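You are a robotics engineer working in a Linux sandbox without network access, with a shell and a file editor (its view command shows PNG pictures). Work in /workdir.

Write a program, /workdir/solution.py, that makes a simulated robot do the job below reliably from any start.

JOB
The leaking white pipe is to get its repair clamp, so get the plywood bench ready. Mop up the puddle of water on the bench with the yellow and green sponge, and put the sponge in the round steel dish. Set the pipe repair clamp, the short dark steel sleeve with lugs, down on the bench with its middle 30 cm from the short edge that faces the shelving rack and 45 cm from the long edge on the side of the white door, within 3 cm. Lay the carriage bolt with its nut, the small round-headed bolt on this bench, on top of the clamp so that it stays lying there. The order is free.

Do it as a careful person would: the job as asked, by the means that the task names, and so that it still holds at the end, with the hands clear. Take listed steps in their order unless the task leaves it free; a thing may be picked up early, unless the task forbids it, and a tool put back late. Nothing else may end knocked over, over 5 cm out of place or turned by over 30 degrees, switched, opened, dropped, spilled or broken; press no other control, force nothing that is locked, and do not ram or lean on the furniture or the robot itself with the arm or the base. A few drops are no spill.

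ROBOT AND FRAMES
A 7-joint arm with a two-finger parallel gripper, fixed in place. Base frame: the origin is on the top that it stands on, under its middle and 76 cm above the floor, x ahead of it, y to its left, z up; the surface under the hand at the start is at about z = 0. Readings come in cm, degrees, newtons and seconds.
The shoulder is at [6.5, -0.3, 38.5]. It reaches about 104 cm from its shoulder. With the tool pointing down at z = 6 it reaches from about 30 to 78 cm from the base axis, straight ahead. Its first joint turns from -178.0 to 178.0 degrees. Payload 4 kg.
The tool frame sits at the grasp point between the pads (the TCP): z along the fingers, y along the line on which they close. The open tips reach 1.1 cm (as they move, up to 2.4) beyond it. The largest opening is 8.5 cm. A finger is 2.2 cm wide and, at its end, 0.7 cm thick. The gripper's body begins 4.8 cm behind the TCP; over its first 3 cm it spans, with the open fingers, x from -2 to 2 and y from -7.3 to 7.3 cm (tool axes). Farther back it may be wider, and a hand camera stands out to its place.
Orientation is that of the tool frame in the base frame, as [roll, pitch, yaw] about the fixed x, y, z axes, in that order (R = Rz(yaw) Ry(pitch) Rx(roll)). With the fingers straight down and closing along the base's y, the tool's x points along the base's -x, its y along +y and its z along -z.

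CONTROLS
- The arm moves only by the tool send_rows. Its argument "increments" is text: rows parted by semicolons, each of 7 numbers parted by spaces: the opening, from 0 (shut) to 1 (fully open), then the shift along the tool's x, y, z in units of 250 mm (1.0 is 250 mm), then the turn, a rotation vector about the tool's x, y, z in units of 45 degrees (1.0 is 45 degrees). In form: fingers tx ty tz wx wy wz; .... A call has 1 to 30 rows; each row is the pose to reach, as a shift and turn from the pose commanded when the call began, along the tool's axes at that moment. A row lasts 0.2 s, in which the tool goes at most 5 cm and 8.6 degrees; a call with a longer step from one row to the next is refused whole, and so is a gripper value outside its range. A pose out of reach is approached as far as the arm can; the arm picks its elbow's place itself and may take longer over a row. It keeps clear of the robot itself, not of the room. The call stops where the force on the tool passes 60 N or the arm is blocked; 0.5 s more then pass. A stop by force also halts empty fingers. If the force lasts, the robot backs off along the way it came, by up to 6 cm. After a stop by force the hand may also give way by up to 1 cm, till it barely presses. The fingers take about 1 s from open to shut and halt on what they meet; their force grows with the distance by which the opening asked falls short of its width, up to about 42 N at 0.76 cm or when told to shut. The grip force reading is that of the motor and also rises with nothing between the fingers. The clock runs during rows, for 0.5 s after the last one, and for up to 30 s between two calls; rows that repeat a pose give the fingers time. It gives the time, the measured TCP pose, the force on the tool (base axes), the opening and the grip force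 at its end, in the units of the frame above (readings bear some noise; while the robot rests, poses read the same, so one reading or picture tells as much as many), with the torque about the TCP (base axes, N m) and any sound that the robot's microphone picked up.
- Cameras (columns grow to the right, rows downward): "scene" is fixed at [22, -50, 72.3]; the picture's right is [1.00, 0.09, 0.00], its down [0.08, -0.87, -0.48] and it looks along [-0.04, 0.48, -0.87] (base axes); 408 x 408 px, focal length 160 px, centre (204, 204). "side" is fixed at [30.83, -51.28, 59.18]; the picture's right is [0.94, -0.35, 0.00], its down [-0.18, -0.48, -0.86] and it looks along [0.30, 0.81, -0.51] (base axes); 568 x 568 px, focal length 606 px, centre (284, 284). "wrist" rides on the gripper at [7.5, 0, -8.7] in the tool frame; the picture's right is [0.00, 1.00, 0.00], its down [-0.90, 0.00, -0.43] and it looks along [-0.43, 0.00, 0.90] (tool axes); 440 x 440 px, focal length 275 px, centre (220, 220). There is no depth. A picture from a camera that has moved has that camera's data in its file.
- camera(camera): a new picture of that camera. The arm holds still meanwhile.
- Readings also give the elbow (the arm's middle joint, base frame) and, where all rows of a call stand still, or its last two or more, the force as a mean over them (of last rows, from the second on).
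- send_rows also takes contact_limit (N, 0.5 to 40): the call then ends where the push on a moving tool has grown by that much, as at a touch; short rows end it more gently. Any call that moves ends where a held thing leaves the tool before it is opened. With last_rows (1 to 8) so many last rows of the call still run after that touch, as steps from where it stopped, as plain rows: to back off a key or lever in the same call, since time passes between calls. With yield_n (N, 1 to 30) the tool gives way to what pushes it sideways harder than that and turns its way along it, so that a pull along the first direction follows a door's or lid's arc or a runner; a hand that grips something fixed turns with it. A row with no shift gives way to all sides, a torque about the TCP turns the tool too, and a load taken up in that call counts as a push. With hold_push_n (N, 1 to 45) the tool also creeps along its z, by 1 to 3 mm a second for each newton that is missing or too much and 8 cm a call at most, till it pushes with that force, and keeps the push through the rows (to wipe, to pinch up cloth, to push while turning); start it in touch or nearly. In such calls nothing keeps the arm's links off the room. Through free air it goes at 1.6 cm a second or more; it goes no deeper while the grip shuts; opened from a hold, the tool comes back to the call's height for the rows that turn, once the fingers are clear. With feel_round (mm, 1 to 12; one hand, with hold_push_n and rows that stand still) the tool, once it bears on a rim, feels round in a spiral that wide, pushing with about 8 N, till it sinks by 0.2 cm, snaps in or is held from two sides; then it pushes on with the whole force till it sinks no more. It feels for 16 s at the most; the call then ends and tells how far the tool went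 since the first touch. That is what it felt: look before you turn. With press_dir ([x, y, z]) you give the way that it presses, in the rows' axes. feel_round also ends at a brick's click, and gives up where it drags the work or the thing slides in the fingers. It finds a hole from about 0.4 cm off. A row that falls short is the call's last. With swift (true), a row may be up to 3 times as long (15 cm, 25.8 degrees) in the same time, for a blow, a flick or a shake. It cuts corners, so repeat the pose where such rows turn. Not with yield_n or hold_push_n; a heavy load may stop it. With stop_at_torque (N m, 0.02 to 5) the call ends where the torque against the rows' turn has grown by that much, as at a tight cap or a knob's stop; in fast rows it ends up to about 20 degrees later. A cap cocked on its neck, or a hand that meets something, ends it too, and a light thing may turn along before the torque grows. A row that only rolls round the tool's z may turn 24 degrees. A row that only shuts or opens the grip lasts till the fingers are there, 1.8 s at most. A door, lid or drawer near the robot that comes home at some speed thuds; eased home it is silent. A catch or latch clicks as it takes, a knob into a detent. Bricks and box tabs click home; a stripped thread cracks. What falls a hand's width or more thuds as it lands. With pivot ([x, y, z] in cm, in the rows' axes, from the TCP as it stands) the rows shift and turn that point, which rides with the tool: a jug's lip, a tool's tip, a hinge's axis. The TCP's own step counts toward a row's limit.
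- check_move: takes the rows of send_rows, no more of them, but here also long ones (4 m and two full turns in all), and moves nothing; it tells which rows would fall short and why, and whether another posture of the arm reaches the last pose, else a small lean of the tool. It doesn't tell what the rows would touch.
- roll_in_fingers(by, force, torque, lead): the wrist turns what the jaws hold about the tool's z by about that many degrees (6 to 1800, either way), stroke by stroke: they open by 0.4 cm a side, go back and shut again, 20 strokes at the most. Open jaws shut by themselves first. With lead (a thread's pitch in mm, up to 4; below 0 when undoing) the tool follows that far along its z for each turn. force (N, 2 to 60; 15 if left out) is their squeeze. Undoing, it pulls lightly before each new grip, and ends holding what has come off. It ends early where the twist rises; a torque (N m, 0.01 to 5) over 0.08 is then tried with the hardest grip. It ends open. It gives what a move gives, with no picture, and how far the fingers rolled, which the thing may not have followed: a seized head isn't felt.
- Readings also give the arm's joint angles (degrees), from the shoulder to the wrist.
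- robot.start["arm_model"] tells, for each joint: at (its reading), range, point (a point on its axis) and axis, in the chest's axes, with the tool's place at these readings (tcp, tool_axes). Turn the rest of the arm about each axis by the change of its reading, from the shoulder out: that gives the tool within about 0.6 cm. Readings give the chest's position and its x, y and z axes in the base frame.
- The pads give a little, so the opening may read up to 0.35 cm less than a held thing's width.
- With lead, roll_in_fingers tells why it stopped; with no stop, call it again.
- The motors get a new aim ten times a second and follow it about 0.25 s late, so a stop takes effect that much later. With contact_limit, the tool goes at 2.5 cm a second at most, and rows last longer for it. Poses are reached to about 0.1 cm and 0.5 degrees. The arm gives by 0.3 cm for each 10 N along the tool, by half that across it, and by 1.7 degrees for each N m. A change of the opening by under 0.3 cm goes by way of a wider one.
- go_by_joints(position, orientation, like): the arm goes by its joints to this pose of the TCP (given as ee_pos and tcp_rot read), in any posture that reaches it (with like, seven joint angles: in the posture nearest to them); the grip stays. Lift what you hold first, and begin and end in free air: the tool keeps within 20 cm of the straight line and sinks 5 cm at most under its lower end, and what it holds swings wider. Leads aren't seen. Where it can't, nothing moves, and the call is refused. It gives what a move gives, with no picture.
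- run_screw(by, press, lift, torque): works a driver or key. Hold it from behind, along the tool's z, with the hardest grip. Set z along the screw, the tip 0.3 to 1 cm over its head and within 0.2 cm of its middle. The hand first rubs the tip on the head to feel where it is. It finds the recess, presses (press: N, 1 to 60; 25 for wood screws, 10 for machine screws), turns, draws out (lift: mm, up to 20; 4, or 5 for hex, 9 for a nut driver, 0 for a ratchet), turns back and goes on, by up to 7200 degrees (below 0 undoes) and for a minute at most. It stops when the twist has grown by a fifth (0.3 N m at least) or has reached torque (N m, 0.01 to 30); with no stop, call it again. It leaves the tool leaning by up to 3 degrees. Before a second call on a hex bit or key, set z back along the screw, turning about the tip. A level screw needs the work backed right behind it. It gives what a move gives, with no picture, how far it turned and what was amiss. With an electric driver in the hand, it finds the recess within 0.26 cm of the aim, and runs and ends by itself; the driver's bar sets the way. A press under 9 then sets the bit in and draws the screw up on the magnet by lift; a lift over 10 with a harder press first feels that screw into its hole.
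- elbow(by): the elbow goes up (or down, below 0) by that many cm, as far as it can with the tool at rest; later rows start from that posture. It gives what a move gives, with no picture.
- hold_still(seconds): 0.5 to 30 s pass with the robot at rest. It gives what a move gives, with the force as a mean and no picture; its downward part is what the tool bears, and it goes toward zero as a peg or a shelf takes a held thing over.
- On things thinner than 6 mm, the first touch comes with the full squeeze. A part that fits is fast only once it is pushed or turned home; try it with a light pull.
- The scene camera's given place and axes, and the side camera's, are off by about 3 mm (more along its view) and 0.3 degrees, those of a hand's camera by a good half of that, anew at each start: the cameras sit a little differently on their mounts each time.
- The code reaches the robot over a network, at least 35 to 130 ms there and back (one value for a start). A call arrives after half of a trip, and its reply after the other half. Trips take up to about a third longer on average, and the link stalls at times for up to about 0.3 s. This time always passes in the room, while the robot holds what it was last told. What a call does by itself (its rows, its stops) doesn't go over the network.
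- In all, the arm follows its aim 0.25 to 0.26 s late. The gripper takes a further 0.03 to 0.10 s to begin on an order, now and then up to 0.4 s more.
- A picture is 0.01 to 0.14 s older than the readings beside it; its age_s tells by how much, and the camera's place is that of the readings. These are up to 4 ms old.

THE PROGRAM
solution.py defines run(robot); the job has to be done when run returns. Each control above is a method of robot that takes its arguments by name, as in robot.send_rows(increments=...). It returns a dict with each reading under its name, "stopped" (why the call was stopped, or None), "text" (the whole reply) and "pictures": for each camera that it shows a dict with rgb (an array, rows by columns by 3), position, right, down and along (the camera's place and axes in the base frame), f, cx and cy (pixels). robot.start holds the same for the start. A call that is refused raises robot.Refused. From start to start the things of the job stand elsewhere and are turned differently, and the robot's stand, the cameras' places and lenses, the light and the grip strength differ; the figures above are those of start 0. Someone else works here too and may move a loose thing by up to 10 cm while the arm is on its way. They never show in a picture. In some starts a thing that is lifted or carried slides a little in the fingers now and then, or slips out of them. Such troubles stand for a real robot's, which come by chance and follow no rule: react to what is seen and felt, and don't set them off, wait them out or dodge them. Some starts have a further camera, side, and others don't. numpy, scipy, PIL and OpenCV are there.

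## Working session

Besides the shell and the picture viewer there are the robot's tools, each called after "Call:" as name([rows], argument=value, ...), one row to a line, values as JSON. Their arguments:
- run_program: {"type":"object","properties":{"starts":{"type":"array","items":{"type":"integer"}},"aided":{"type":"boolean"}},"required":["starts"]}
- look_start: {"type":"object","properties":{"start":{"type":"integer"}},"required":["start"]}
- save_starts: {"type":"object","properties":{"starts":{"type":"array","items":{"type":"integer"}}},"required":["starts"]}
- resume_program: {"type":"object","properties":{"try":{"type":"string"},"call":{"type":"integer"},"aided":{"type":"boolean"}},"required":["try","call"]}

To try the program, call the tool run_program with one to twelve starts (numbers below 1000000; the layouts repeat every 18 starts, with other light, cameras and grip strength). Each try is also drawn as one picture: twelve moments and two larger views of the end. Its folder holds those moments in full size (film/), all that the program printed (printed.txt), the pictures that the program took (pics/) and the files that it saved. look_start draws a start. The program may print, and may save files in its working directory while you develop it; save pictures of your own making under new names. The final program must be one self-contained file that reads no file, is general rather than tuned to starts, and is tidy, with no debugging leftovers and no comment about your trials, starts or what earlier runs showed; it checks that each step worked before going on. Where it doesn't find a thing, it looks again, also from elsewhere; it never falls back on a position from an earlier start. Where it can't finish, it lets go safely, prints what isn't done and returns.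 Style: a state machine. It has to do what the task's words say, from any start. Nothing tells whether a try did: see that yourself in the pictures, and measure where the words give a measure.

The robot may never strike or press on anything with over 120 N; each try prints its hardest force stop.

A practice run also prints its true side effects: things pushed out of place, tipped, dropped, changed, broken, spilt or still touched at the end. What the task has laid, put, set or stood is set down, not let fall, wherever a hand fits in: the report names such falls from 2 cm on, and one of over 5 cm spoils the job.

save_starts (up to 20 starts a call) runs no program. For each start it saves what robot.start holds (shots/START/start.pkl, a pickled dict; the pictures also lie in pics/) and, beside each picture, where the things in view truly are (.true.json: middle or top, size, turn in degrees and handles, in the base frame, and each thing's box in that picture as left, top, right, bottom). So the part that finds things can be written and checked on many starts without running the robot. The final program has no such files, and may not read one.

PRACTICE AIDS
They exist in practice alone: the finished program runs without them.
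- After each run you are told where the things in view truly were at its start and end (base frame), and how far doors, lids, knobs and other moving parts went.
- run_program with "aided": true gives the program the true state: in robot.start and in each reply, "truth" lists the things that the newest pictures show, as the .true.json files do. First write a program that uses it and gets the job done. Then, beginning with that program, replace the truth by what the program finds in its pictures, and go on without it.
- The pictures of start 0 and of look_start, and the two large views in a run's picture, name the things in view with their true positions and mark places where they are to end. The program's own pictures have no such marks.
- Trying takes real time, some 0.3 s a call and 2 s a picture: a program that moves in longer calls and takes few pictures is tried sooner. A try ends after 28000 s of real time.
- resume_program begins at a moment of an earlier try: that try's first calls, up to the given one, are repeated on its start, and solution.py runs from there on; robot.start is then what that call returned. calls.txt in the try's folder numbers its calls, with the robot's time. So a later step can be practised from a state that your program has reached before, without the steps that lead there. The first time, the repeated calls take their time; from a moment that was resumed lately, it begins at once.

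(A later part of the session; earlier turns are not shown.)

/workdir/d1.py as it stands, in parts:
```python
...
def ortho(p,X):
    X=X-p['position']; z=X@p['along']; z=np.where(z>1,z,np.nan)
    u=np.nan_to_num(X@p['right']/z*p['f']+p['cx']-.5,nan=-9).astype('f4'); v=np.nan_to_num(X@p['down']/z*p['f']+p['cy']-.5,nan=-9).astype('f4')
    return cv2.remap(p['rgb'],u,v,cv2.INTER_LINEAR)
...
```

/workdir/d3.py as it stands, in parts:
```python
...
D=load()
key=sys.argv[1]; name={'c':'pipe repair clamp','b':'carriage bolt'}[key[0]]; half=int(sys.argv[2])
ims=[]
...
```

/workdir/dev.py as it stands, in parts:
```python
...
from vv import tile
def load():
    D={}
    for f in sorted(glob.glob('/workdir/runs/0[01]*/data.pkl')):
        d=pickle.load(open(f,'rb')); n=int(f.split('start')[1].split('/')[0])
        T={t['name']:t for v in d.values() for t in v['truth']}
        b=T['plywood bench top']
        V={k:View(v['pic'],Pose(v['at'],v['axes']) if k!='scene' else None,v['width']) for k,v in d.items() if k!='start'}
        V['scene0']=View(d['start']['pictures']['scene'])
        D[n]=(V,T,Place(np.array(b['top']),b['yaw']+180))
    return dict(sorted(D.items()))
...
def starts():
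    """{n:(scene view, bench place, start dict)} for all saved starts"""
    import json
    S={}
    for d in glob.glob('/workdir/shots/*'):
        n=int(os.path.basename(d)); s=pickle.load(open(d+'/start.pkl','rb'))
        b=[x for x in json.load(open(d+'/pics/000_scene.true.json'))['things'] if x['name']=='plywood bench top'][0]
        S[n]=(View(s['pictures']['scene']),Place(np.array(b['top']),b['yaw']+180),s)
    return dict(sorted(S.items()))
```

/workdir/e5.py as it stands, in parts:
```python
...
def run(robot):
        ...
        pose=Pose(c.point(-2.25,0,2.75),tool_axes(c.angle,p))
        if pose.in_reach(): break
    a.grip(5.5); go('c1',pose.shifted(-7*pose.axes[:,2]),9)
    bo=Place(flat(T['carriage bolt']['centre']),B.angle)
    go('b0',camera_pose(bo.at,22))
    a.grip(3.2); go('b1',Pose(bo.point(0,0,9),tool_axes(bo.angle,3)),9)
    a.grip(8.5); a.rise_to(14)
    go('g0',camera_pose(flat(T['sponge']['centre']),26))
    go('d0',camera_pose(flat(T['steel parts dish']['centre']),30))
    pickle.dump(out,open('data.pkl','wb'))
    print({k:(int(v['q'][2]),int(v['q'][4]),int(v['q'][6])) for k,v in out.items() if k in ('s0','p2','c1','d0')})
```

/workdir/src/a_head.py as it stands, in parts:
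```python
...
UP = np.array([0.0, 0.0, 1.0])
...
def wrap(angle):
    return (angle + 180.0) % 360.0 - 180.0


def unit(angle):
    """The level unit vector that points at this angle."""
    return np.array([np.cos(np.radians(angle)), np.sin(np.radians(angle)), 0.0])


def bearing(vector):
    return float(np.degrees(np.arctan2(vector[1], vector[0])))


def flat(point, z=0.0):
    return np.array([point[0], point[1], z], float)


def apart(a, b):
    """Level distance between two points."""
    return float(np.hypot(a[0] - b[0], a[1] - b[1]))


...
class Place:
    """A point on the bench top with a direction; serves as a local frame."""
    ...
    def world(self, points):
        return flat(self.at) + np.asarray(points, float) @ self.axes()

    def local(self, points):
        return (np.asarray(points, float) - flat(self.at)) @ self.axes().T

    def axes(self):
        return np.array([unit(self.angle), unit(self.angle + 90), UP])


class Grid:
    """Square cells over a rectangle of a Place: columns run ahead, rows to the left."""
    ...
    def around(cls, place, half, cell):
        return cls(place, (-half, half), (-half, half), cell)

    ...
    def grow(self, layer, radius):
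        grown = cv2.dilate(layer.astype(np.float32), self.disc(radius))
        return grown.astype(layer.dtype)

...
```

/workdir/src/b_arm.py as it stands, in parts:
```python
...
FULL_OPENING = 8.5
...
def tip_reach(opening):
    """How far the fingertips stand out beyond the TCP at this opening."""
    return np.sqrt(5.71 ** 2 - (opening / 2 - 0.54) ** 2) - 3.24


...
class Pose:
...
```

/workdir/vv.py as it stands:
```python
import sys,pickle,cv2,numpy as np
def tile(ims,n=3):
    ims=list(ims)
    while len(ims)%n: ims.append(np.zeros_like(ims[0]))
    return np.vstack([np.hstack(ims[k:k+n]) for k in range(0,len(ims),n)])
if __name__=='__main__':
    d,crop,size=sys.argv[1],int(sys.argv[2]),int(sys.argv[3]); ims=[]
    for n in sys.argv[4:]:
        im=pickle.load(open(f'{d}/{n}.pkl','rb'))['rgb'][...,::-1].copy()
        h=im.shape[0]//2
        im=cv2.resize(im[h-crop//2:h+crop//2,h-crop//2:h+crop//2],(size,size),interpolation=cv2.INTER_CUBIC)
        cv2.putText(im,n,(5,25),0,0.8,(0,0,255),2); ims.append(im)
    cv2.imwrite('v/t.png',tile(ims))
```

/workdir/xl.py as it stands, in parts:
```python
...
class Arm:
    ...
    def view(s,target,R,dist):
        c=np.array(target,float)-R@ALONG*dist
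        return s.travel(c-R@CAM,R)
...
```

View /workdir/v/t.png

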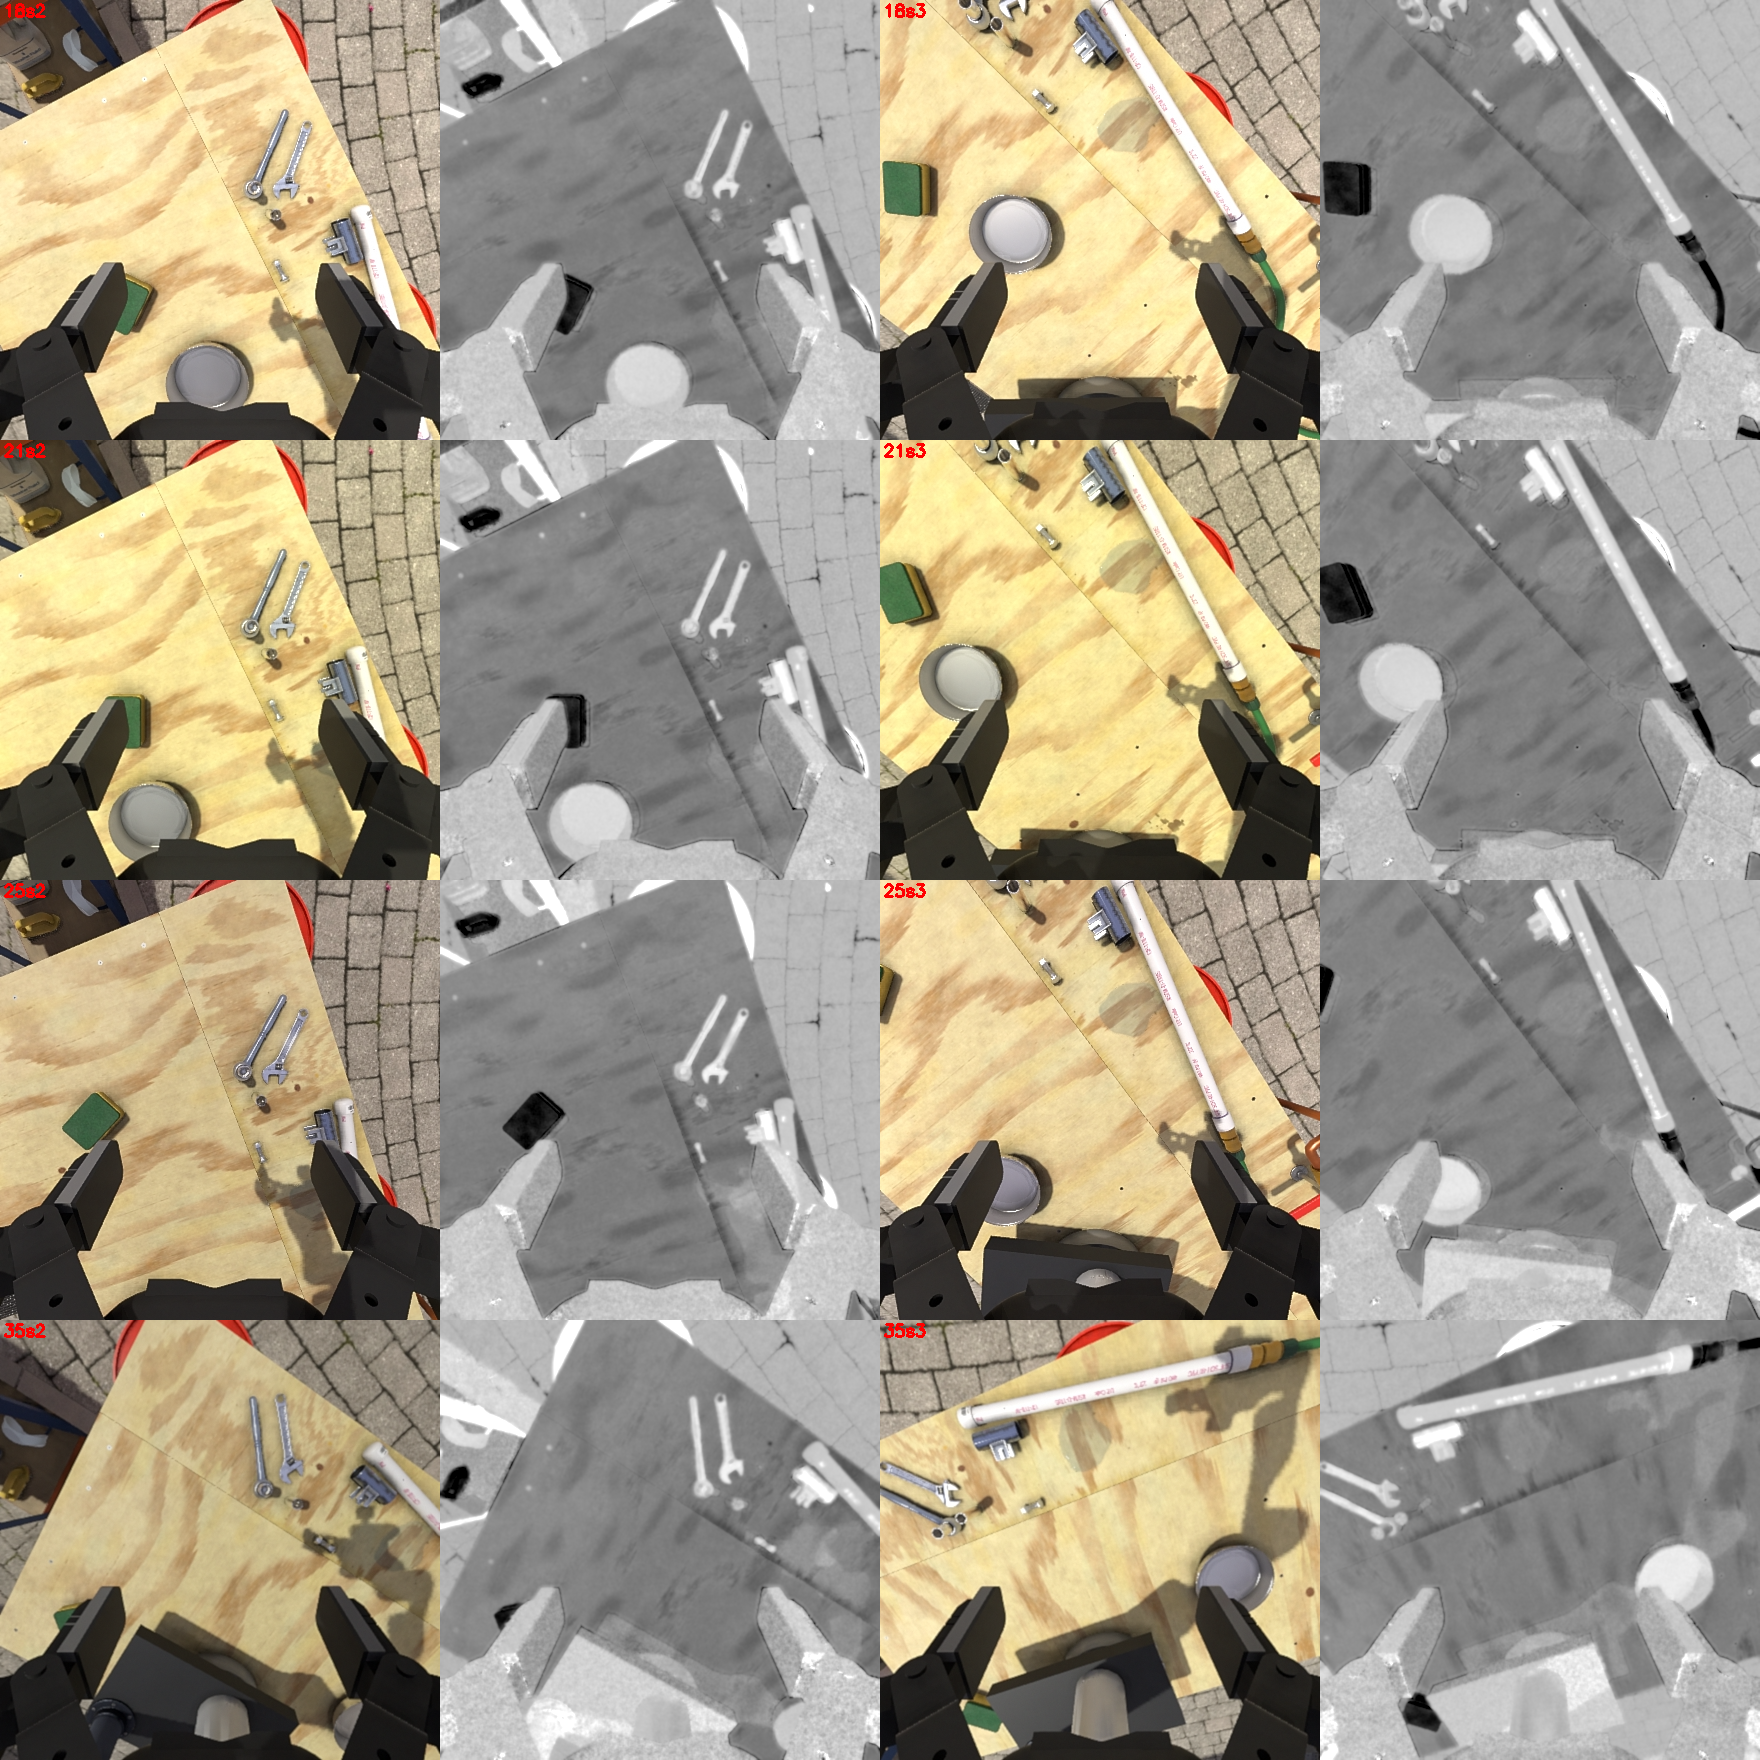

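```bash
cd /workdir && cat > src/c_view.py <<'E'


# -------------------------------------------------------------------- vision

def ramp(values, low, high):
    return np.clip((values - low) / (high - low), 0.0, 1.0).astype(np.float32)


class View:
    """One picture with its camera, and layers that rate each pixel from 0 to 1.

    All colours are taken relative to the plywood in the same picture, and mostly as a
    tone that neither shadows nor the wood's grain change.
    """

    def __init__(self, picture, hand=None, width=FULL_OPENING):
        self.rgb = np.asarray(picture["rgb"], np.float32)
        self.eye = np.array(picture["position"], float)
        self.axes = np.array([picture["right"], picture["down"], picture["along"]], float)
        self.focal = picture["f"]
        self.centre = np.array([picture["cx"], picture["cy"]]) - 0.5
        self.clear = self.clear_of_hand(hand, width)

        rgb = cv2.GaussianBlur(self.rgb, (0, 0), 0.7)
        yellowness = rgb @ [0.5, 0.5, -1.0]
        plywood = self.clear & (yellowness >= 0.6 * np.percentile(yellowness[self.clear], 95))
        self.logs = np.log(rgb + 4) - np.median(np.log(rgb[plywood] + 4), axis=0)
        tone = self.logs @ [0.5, -1.5, 1.0]
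        tone -= np.median(tone[plywood])
        red = self.logs[..., 0]
        grey, vivid = ramp(tone, 0.05, 0.16), ramp(-tone, 0.1, 0.25)
        dark = grey * ramp(-red, 0.2, 0.45)
        self.tone = tone
        self.layers = {"grey": grey, "dark": dark, "vivid": vivid,
                       "pale": grey * ramp(red, -1.1, -0.8),
                       "green": vivid * ramp(self.logs[..., 1] - red, 0.2, 0.45),
                       "wood": (1 - grey) * (1 - vivid) * ramp(red, -0.75, -0.45)}

    def clear_of_hand(self, hand, width):
        """The pixels that the fingers and the gripper's body leave free."""
        clear = np.ones(self.rgb.shape[:2], bool)
        if hand is not None:
            tips = [[1.1, side * width / 2, tip_reach(width)] for side in (-1, 1)]
            (left, row), (right, _) = self.pixels(hand.at + np.array(tips) @ hand.axes.T).astype(int)
            clear[row - 12:] = False
            clear[:int(0.88 * len(clear)), left + 12:max(right - 12, 0)] = True
        return clear

    def pixels(self, points):
        seen = (points - self.eye) @ self.axes.T
        depth = np.maximum(seen[..., 2:], 1e-3)
        return np.clip(self.centre + self.focal * seen[..., :2] / depth, -1e4, 1e4).astype(np.float32)

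    def sample(self, layer, points, hidden=0.0):
        """What a layer holds where these points (a table of them) show."""
        layer = np.where(self.clear, self.layers[layer] if isinstance(layer, str) else layer, hidden)
        return cv2.remap(layer.astype(np.float32), self.pixels(points), None, cv2.INTER_LINEAR,
                         borderMode=cv2.BORDER_CONSTANT, borderValue=hidden)

    def sees(self, points):
        return self.sample(self.clear, points) > 0.99


def patch(z, step, *boxes):
    """Points at height z that fill boxes given as (ahead from, to, left from, to)."""
    def spread(low, high):
        count = max(1, round((high - low) / step))
        return low + (np.arange(count) + 0.5) * (high - low) / count
    return np.array([(a, b, z) for box in boxes for a in spread(*box[:2]) for b in spread(*box[2:])])


def ring(z, radii, count=24):
    return np.array([flat(radius * unit(360 * (k + i / len(radii)) / count), z)
                     for i, radius in enumerate(radii) for k in range(count)])


@dataclass(frozen=True)
class Pattern:
    """What a thing looks like from above: zones of points that a layer must fill or leave empty."""
    zones: tuple                        # (layer, 1 or 0, points); the first one marks the thing itself
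    step: float                         # spacing of the places tried
    angles: np.ndarray                  # the directions tried
    good: float                         # the least score that counts as found

    def rate(self, view, spots, angles):
        """Scores from 0 to 1 for rows of spots (x, y, 0) and their angles."""
        cos, sin = np.cos(np.radians(angles))[:, None], np.sin(np.radians(angles))[:, None]
        scores = np.ones(len(spots))
        for layer, wanted, points in self.zones:
            a, b, z = points.T
            turned = np.stack([cos * a - sin * b, sin * a + cos * b, z + 0 * cos], axis=-1)
            filled = view.sample(layer, spots[:, None] + turned, hidden=0.5).mean(axis=1)
            scores *= 1 - 0.9 * np.abs(filled - wanted)
        return scores

    def refine(self, view, place):
        offsets = np.array(list(product((0, -1, 1, -2, 2), repeat=3)), float)
        turn = self.angles[1] / 3 if len(self.angles) > 1 else 0.0
        for scale in (1, 0.6, 0.35, 0.2, 0.1):
            spots = place.world(offsets * [1, 1, 0] * scale * self.step / 2)
            angles = place.angle + offsets[:, 2] * scale * turn
            scores = self.rate(view, spots, angles)
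            best = np.argmax(scores)
            place = Place(spots[best], wrap(angles[best]), scores[best])
        return place

    def matches(self, view, area, count=3):
        """The best separate matches in the area (a Place and its ranges), best first."""
        grid = Grid(*area, self.step)
        layer, _, points = self.zones[0]
        marked = view.sample(layer, grid.points + points[0, 2] * UP) > 0.3
        spots = grid.points[grid.grow(marked, np.hypot(*points[:, :2].T).min())][:30000]
        if len(spots) == 0:
            return []
        scores = np.array([self.rate(view, spots, np.full(len(spots), angle)) for angle in self.angles])
        places = []
        while len(places) < count and scores.max() > 0.3 * self.good:
            turn, spot = np.unravel_index(np.argmax(scores), scores.shape)
            places.append(self.refine(view, Place(spots[spot], self.angles[turn])))
            scores[:, np.linalg.norm(spots - spots[spot], axis=1) < 5 * self.step] = 0
        return sorted((p for p in places if p.score >= self.good), key=lambda p: -p.score)


def sponge_pattern(layer, z):
    return Pattern(((layer, 1, patch(z, 0.5, (-4.5, 4.5, -3, 3))),
                    (layer, 0, patch(z, 0.5, (-4.5, 4.5, 3, 4), (-4.5, 4.5, -4, -3))),
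                    (layer, 0, patch(z, 0.5, (4.5, 5.5, -3, 3), (-5.5, -4.5, -3, 3)))),
                   1.0, np.arange(0, 180, 15), 0.3)


# Local frames: along the sponge; from the clamp's lugs to its sleeve; from the bolt's head to its nut.
SPONGE_TOP = sponge_pattern("green", 3.2)
SPONGE_BODY = sponge_pattern("vivid", 1.6)
DISH = Pattern((("grey", 1, ring(4.2, (5.8, 6.2, 6.6, 6.9, 7.2))),
                ("grey", 0, ring(4.2, (7.5, 7.8, 8.1, 8.5, 8.9)))), 1.0, np.zeros(1), 0.3)
CLAMP = Pattern((("dark", 1, patch(1.75, 0.45, (-0.6, 2.4, -3.8, 3.8))),
                 ("grey", 1, patch(2.85, 0.25, (-3.0, -1.0, 0.5, 1.3), (-3.0, -1.0, -1.3, -0.5))),
                 ("grey", 0, patch(2.85, 0.35, (-3.0, -1.2, 1.3, 3.0), (-3.0, -1.2, -3.0, -1.3))),
                 ("grey", 0, patch(2.85, 0.25, (-4.0, -3.0, -1.3, 1.3))),
                 ("dark", 0, patch(1.75, 0.35, (-0.6, 2.4, 3.8, 4.8), (-0.6, 2.4, -4.8, -3.8))),
                 ("dark", 0, patch(1.75, 0.35, (2.4, 3.1, -3.8, 3.8), (-1.3, -0.6, 1.8, 3.8),
                                   (-1.3, -0.6, -3.8, -1.8)))), 0.7, np.arange(0, 360, 15), 0.2)
BOLT = Pattern((("grey", 1, patch(1.3, 0.25, (-2.0, 2.0, -0.4, 0.4))),
                ("grey", 0, patch(1.3, 0.3, (-2.0, 2.0, 0.5, 1.4))),
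                ("grey", 0, patch(1.3, 0.3, (-2.0, 2.0, -1.4, -0.5))),
                ("grey", 0, patch(1.3, 0.25, (2.0, 3.2, -0.4, 0.4))),
                ("grey", 0, patch(1.3, 0.25, (-3.2, -2.0, -0.4, 0.4)))), 0.4, np.arange(0, 180, 15), 0.2)
PIPE = Pattern((("pale", 1, patch(1.6, 0.65, (-10, 10, -1.3, 1.3))),
                ("pale", 0, patch(1.6, 0.35, (-10, 10, 1.35, 2.05))),
                ("pale", 0, patch(1.6, 0.35, (-10, 10, -2.05, -1.35)))), 1.0, np.arange(0, 180, 6), 0.4)
E
cat > t1.py <<'E'
from dev import *
import time
D=load()
def tp(T,B,name):
    if name=='sponge':
        c=np.array(T['sponge']['corners']); return Place(flat(T['sponge']['centre']),bearing(c[2]-c[1]))
    if name=='dish': return Place(flat(T['steel parts dish']['centre']))
    if name=='clamp': return Place(flat(T['pipe repair clamp']['centre']),T['pipe repair clamp']['yaw']+90)
    if name=='bolt': return Place(flat(T['carriage bolt']['centre']),B.angle)
    if name=='pipe': return Place(flat(T['capped plastic pipe']['centre']),T['capped plastic pipe']['yaw']+90)
P={'sponge':SPONGE_TOP,'body':SPONGE_BODY,'dish':DISH,'clamp':CLAMP,'bolt':BOLT,'pipe':PIPE}
if __name__=='__main__':
  for name in sys.argv[1].split(','):
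    pat=replace(P[name],good=.05); t0=time.time()
    for k in sys.argv[2].split(','):
        E=[];F=[];miss=[]
        for n,(V,T,B) in D.items():
            t=tp(T,B,'sponge' if name=='body' else name); v=V[k]
            ms=pat.matches(v,(B,(-75,75),(-52,22)))
            near=lambda m:(apart(m.at,t.at)<2 if name!='pipe' else abs(t.local(m.at)[1])<1)
            hit=[m for m in ms if near(m)]; F+=[(round(m.score,2),n,B.local(m.at)[:2].round().tolist()) for m in ms if not near(m)]
            if hit:
                m=hit[0]; per=360 if name=='clamp' else 180
                E.append([*t.local(m.at)[:2],(m.angle-t.angle+per/2)%per-per/2,m.score])
            elif v.sees(t.world([[[0,0,2]]]))[0,0]: miss.append(n)
        E=np.array(E).reshape(-1,4)
        print(name,k,len(E),'miss',miss,*(['mean',E.mean(0).round(2),'sd',E.std(0).round(2),'min',E[:,3].min().round(2)] if len(E) else []),'false',[(float(a),b,c) for a,b,c in sorted(F)[::-1][:2]])
    print('t',time.time()-t0)
E
python t1.py clamp,bolt s2,s3,p0,p2,c0,c1,b0,b1; python t1.py sponge,body,dish s0,s1,s2,s3,g0,d0; python t1.py pipe s3,p0,p1,p2
```

```text
clamp s2 5 miss [18, 20, 31] mean [  0.85   1.42 -90.55   0.21] sd [1.300e-01 8.000e-02 1.082e+01 1.000e-02] min 0.2 false [(0.25, 26, [44.0, -36.0]), (0.24, 35, [44.0, -35.0])]
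clamp s3 15 miss [] mean [  0.77   0.63 -42.15   0.25] sd [5.000e-01 7.700e-01 5.176e+01 2.000e-02] min 0.23 false [(0.28, 35, [45.0, -35.0]), (0.27, 35, [-12.0, -42.0])]
clamp p0 15 miss [] mean [-0.01 -0.65  1.22  0.26] sd [3.800e-01 5.600e-01 1.874e+01 1.000e-02] min 0.24 false [(0.18, 22, [26.0, -45.0]), (0.16, 26, [-2.0, -43.0])]
clamp p2 15 miss [] mean [ 0.44 -0.42 -3.6   0.27] sd [ 0.37  0.76 35.17  0.04] min 0.23 false [(0.26, 20, [27.0, -45.0]), (0.25, 27, [30.0, -46.0])]
clamp c0 15 miss [] mean [ 0.19 -0.01 -0.37  0.67] sd [0.13 0.15 0.72 0.03] min 0.6 false [(0.2, 22, [18.0, -40.0]), (0.19, 35, [31.0, -48.0])]
clamp c1 15 miss [] mean [ 0.1  -0.02 -0.82  0.64] sd [0.13 0.13 0.76 0.05] min 0.56 false [(0.22, 35, [18.0, -46.0]), (0.22, 34, [18.0, -46.0])]
clamp b0 14 miss [] mean [-0.77 -0.14 -1.    0.28] sd [0.15 0.15 1.   0.01] min 0.27 false [(0.18, 35, [17.0, -37.0]), (0.17, 35, [43.0, -35.0])]
clamp b1 15 miss [] mean [-1.14  0.61 -1.72  0.19] sd [0.16 0.16 1.58 0.01] min 0.17 false [(0.13, 30, [41.0, -37.0]), (0.13, 25, [42.0, -37.0])]
t 71.73592519760132
bolt s2 15 miss [] mean [ 0.15 -0.09 -0.72  0.75] sd [0.23 0.16 2.37 0.08] min 0.51 false [(0.51, 31, [39.0, -36.0]), (0.51, 29, [38.0, -36.0])]
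bolt s3 15 miss [] mean [ 0.29 -0.05  0.23  0.85] sd [0.2  0.16 0.64 0.05] min 0.71 false [(0.4, 34, [44.0, -34.0]), (0.39, 20, [45.0, -33.0])]
bolt p0 15 miss [] mean [ 0.27 -0.09  0.47  0.87] sd [0.17 0.12 2.39 0.06] min 0.67 false [(0.46, 31, [31.0, -32.0]), (0.4, 35, [12.0, -38.0])]
bolt p2 15 miss [] mean [ 0.27 -0.16  2.78  0.85] sd [0.18 0.12 1.22 0.02] min 0.81 false [(0.39, 35, [18.0, -37.0]), (0.32, 22, [36.0, -36.0])]
bolt c0 6 miss [] mean [ 0.63 -0.91 31.71  0.41] sd [ 0.35  0.4  20.14  0.19] min 0.3 false [(0.34, 34, [37.0, -43.0]), (0.33, 31, [19.0, -39.0])]
bolt c1 15 miss [] mean [  0.15  -0.46 -13.82   0.59] sd [0.19 0.15 7.46 0.05] min 0.52 false [(0.41, 25, [31.0, -32.0]), (0.4, 27, [31.0, -31.0])]
bolt b0 15 miss [] mean [ 0.22 -0.04  0.52  0.98] sd [0.14 0.12 0.94 0.02] min 0.93 false [(0.43, 31, [31.0, -32.0])]
bolt b1 15 miss [] mean [ 0.06 -0.03  0.2   0.86] sd [0.14 0.12 2.24 0.04] min 0.81 false [(0.36, 34, [40.0, -35.0]), (0.36, 25, [40.0, -36.0])]
t 64.3961033821106
sponge s0 3 miss [] mean [ 0.71  0.52 57.07  0.42] sd [ 0.76  0.31 44.13  0.1 ] min 0.28 false [(0.35, 18, [35.0, -0.0]), (0.33, 23, [34.0, -5.0])]
sponge s1 15 miss [] mean [-2.000e-02  2.000e-02 -2.392e+01  9.800e-01] sd [1.900e-01 2.000e-01 6.092e+01 1.000e-02] min 0.96 false [(0.46, 35, [62.0, 7.0]), (0.46, 30, [66.0, -9.0])]
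sponge s2 12 miss [] mean [-0.21  0.2  13.84  0.72] sd [ 0.25  0.32 61.45  0.25] min 0.36 false [(0.46, 26, [64.0, -20.0]), (0.45, 30, [66.0, -9.0])]
sponge s3 4 miss [] mean [ 4.000e-02  4.600e-01 -4.526e+01  8.500e-01] sd [ 0.1   0.27 43.96  0.11] min 0.73 false [(0.47, 18, [34.0, -3.0]), (0.39, 21, [36.0, -6.0])]
sponge g0 15 miss [] mean [ 2.000e-02 -1.000e-02 -1.192e+01  9.800e-01] sd [1.400e-01 1.600e-01 6.449e+01 1.000e-02] min 0.96 false [(0.49, 27, [57.0, 17.0]), (0.47, 35, [62.0, 7.0])]
sponge d0 1 miss [] mean [ 1.88  0.46 87.93  0.35] sd [0. 0. 0. 0.] min 0.35 false [(0.31, 18, [32.0, -2.0]), (0.23, 25, [-35.0, -26.0])]
t 9.293282508850098
body s0 0 miss [23] false [(0.52, 18, [34.0, -2.0]), (0.5, 23, [33.0, -3.0])]
body s1 11 miss [20, 23, 24, 26] mean [0.37 0.08 8.42 0.53] sd [1.230e+00 9.200e-01 7.035e+01 2.000e-02] min 0.49 false [(0.52, 34, [63.0, 4.0]), (0.52, 31, [62.0, 1.0])]
body s2 7 miss [19, 22, 30, 31] mean [-0.79 -0.64 13.57  0.44] sd [ 0.88  0.99 53.93  0.09] min 0.32 false [(0.53, 34, [64.0, -1.0]), (0.53, 31, [62.0, -2.0])]
body s3 4 miss [21] mean [ -0.7    0.68 -23.89   0.44] sd [ 0.49  1.52 37.91  0.09] min 0.34 false [(0.53, 24, [43.0, -17.0]), (0.51, 18, [35.0, -2.0])]
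body g0 8 miss [20, 21, 22, 24, 27, 29, 30] mean [ -0.56   0.98 -24.13   0.51] sd [1.260e+00 6.800e-01 5.747e+01 5.000e-02] min 0.37 false [(0.53, 35, [58.0, 10.0]), (0.53, 29, [57.0, -10.0])]
body d0 1 miss [] mean [ 1.92  0.12 89.93  0.45] sd [0. 0. 0. 0.] min 0.45 false [(0.32, 18, [33.0, -4.0]), (0.24, 25, [-39.0, -28.0])]
t 13.050313949584961
dish s0 15 miss [] mean [ 0.01 -0.17  0.    0.86] sd [0.24 0.17 0.   0.07] min 0.65 false [(0.47, 18, [-32.0, -0.0]), (0.45, 27, [-27.0, -0.0])]
dish s1 14 miss [] mean [0.21 0.1  0.   0.7 ] sd [0.22 0.22 0.   0.17] min 0.46 false [(0.45, 18, [16.0, -8.0]), (0.43, 35, [42.0, 4.0])]
dish s2 7 miss [] mean [ 0.37 -0.3   0.    0.6 ] sd [0.13 0.11 0.   0.1 ] min 0.49 false [(0.46, 35, [27.0, -48.0]), (0.44, 35, [31.0, 4.0])]
dish s3 14 miss [] mean [ 0.27 -0.39  0.    0.7 ] sd [0.13 0.19 0.   0.15] min 0.49 false [(0.47, 30, [-8.0, 7.0]), (0.42, 34, [-20.0, 1.0])]
dish g0 5 miss [] mean [0.15 0.04 0.   0.46] sd [0.52 0.1  0.   0.1 ] min 0.35 false [(0.39, 18, [20.0, -12.0]), (0.37, 29, [39.0, -21.0])]
dish d0 15 miss [] mean [ 0.06 -0.04  0.    0.91] sd [0.12 0.17 0.   0.04] min 0.79 false [(0.51, 35, [22.0, 7.0]), (0.44, 35, [-2.0, -2.0])]
t 12.859710216522217
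pipe s3 15 miss [] mean [ 4.39 -0.12 -0.35  0.79] sd [0.85 0.2  0.16 0.05] min 0.7 false []
pipe p0 15 miss [] mean [ 5.09 -0.11 -0.34  0.95] sd [1.6  0.16 0.15 0.02] min 0.92 false []
pipe p1 15 miss [] mean [12.21 -0.17 -0.43  0.89] sd [1.81 0.17 0.15 0.04] min 0.79 false []
pipe p2 15 miss [] mean [ 8.57 -0.1  -0.36  0.98] sd [3.26 0.14 0.17 0.01] min 0.97 false []
t 47.454224586486816
```

```bash
cd /workdir && cat > d6.py <<'E'
from t1 import *
D=load(); ims=[]
for n,k,name in [(18,'s3','clamp'),(22,'p0','clamp'),(25,'p2','clamp'),(35,'b0','clamp'),(20,'g0','sponge')]:
    V,T,B=D[n]; v=V[k]; t=tp(T,B,name); g=Grid.around(t,8,.055)
    ims+=[lab(u8(cv2.remap(v.rgb,v.pixels(g.points+2*UP),None,1)),f'{n}{k}')]+[lab(u8(v.sample(l,g.points+2*UP,.5),0,1),l) for l in('grey','dark','vivid','green')]+[u8(v.sample(v.tone,g.points+2*UP),-.6,.6)]
cv2.imwrite('v/t.png',tile(ims,6))
E
python d6.py
```

```text
bash:  2277 Killed                     python d6.py
```

View /workdir/v/t.png

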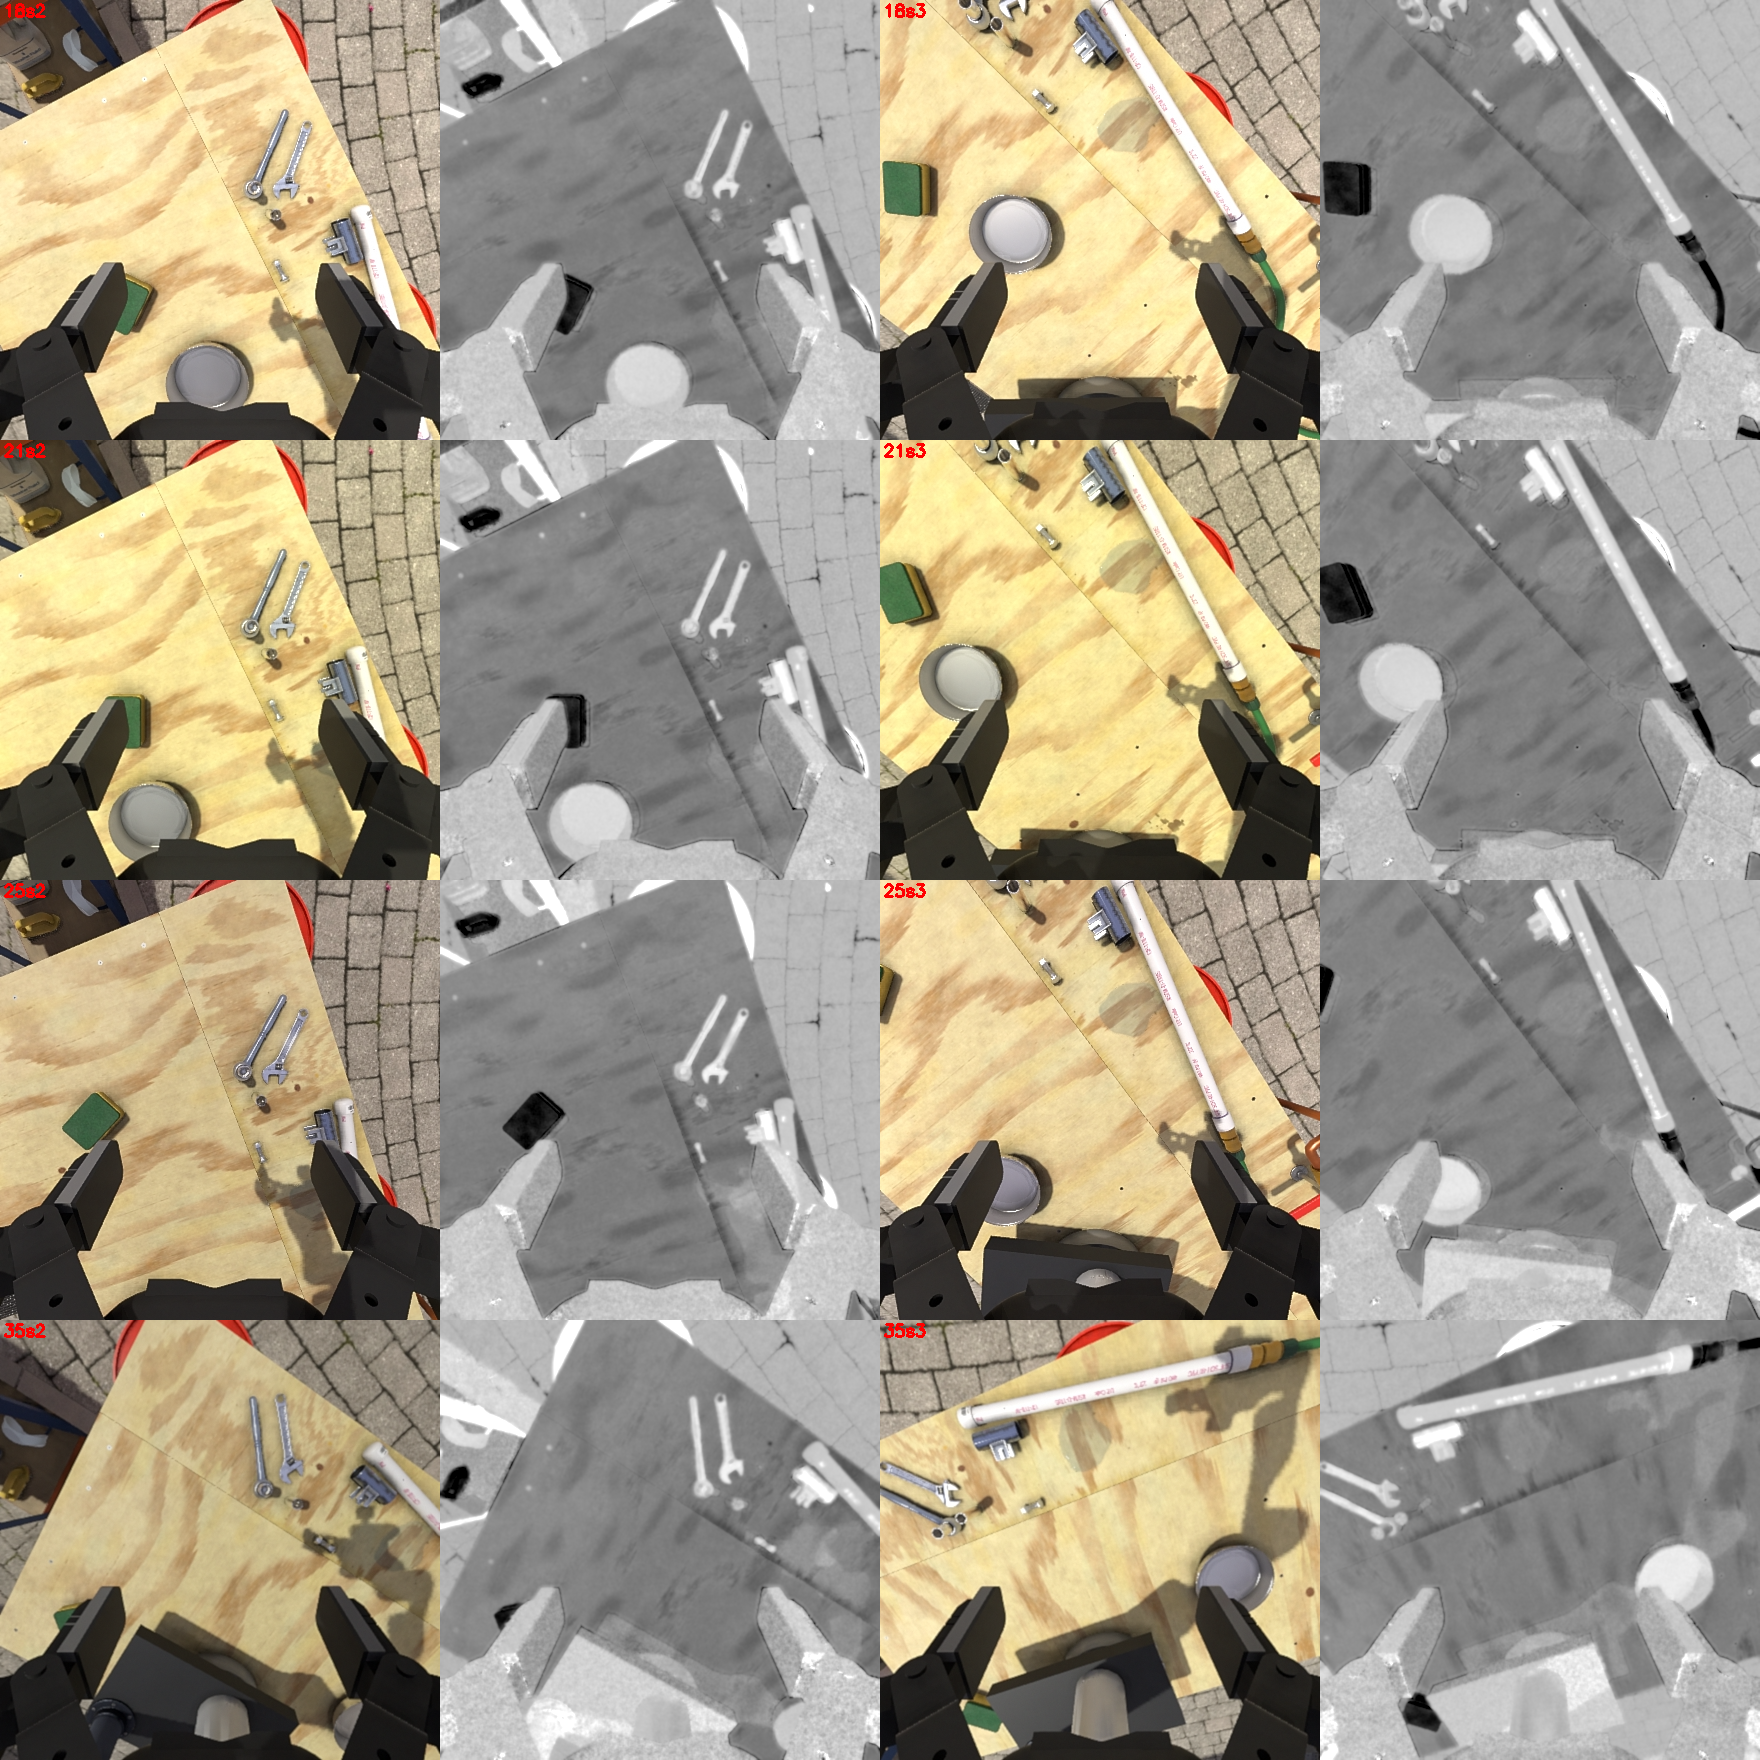

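```bash
cd /workdir && free -m && python - <<'E'
import re
s=open('dev.py').read()
s=s.replace("def load():","""class Lazy(dict):
    def __getitem__(s,k): return dict.__getitem__(s,k)()
def load():""")
s=s.replace("V={k:View(v['pic'],Pose(v['at'],v['axes']) if k!='scene' else None,v['width']) for k,v in d.items() if k!='start'}","V=Lazy({k:(lambda v=v,k=k:View(v['pic'],Pose(v['at'],v['axes']) if k!='scene' else None,v['width'])) for k,v in d.items() if k!='start'})")
s=s.replace("V['scene0']=View(d['start']['pictures']['scene'])","V['scene0']=lambda p=d['start']['pictures']['scene']:View(p)")
s=s.replace("S[n]=(View(s['pictures']['scene']),","S[n]=(None,")
open('dev.py','w').write(s)
E
sed -i 's/^D=load(); ims/ims/' d6.py; python d6.py
```

```text
               total        used        free      shared  buff/cache   available
Mem:            3987         333        3551          13         332        3654
Swap:              0           0           0
```

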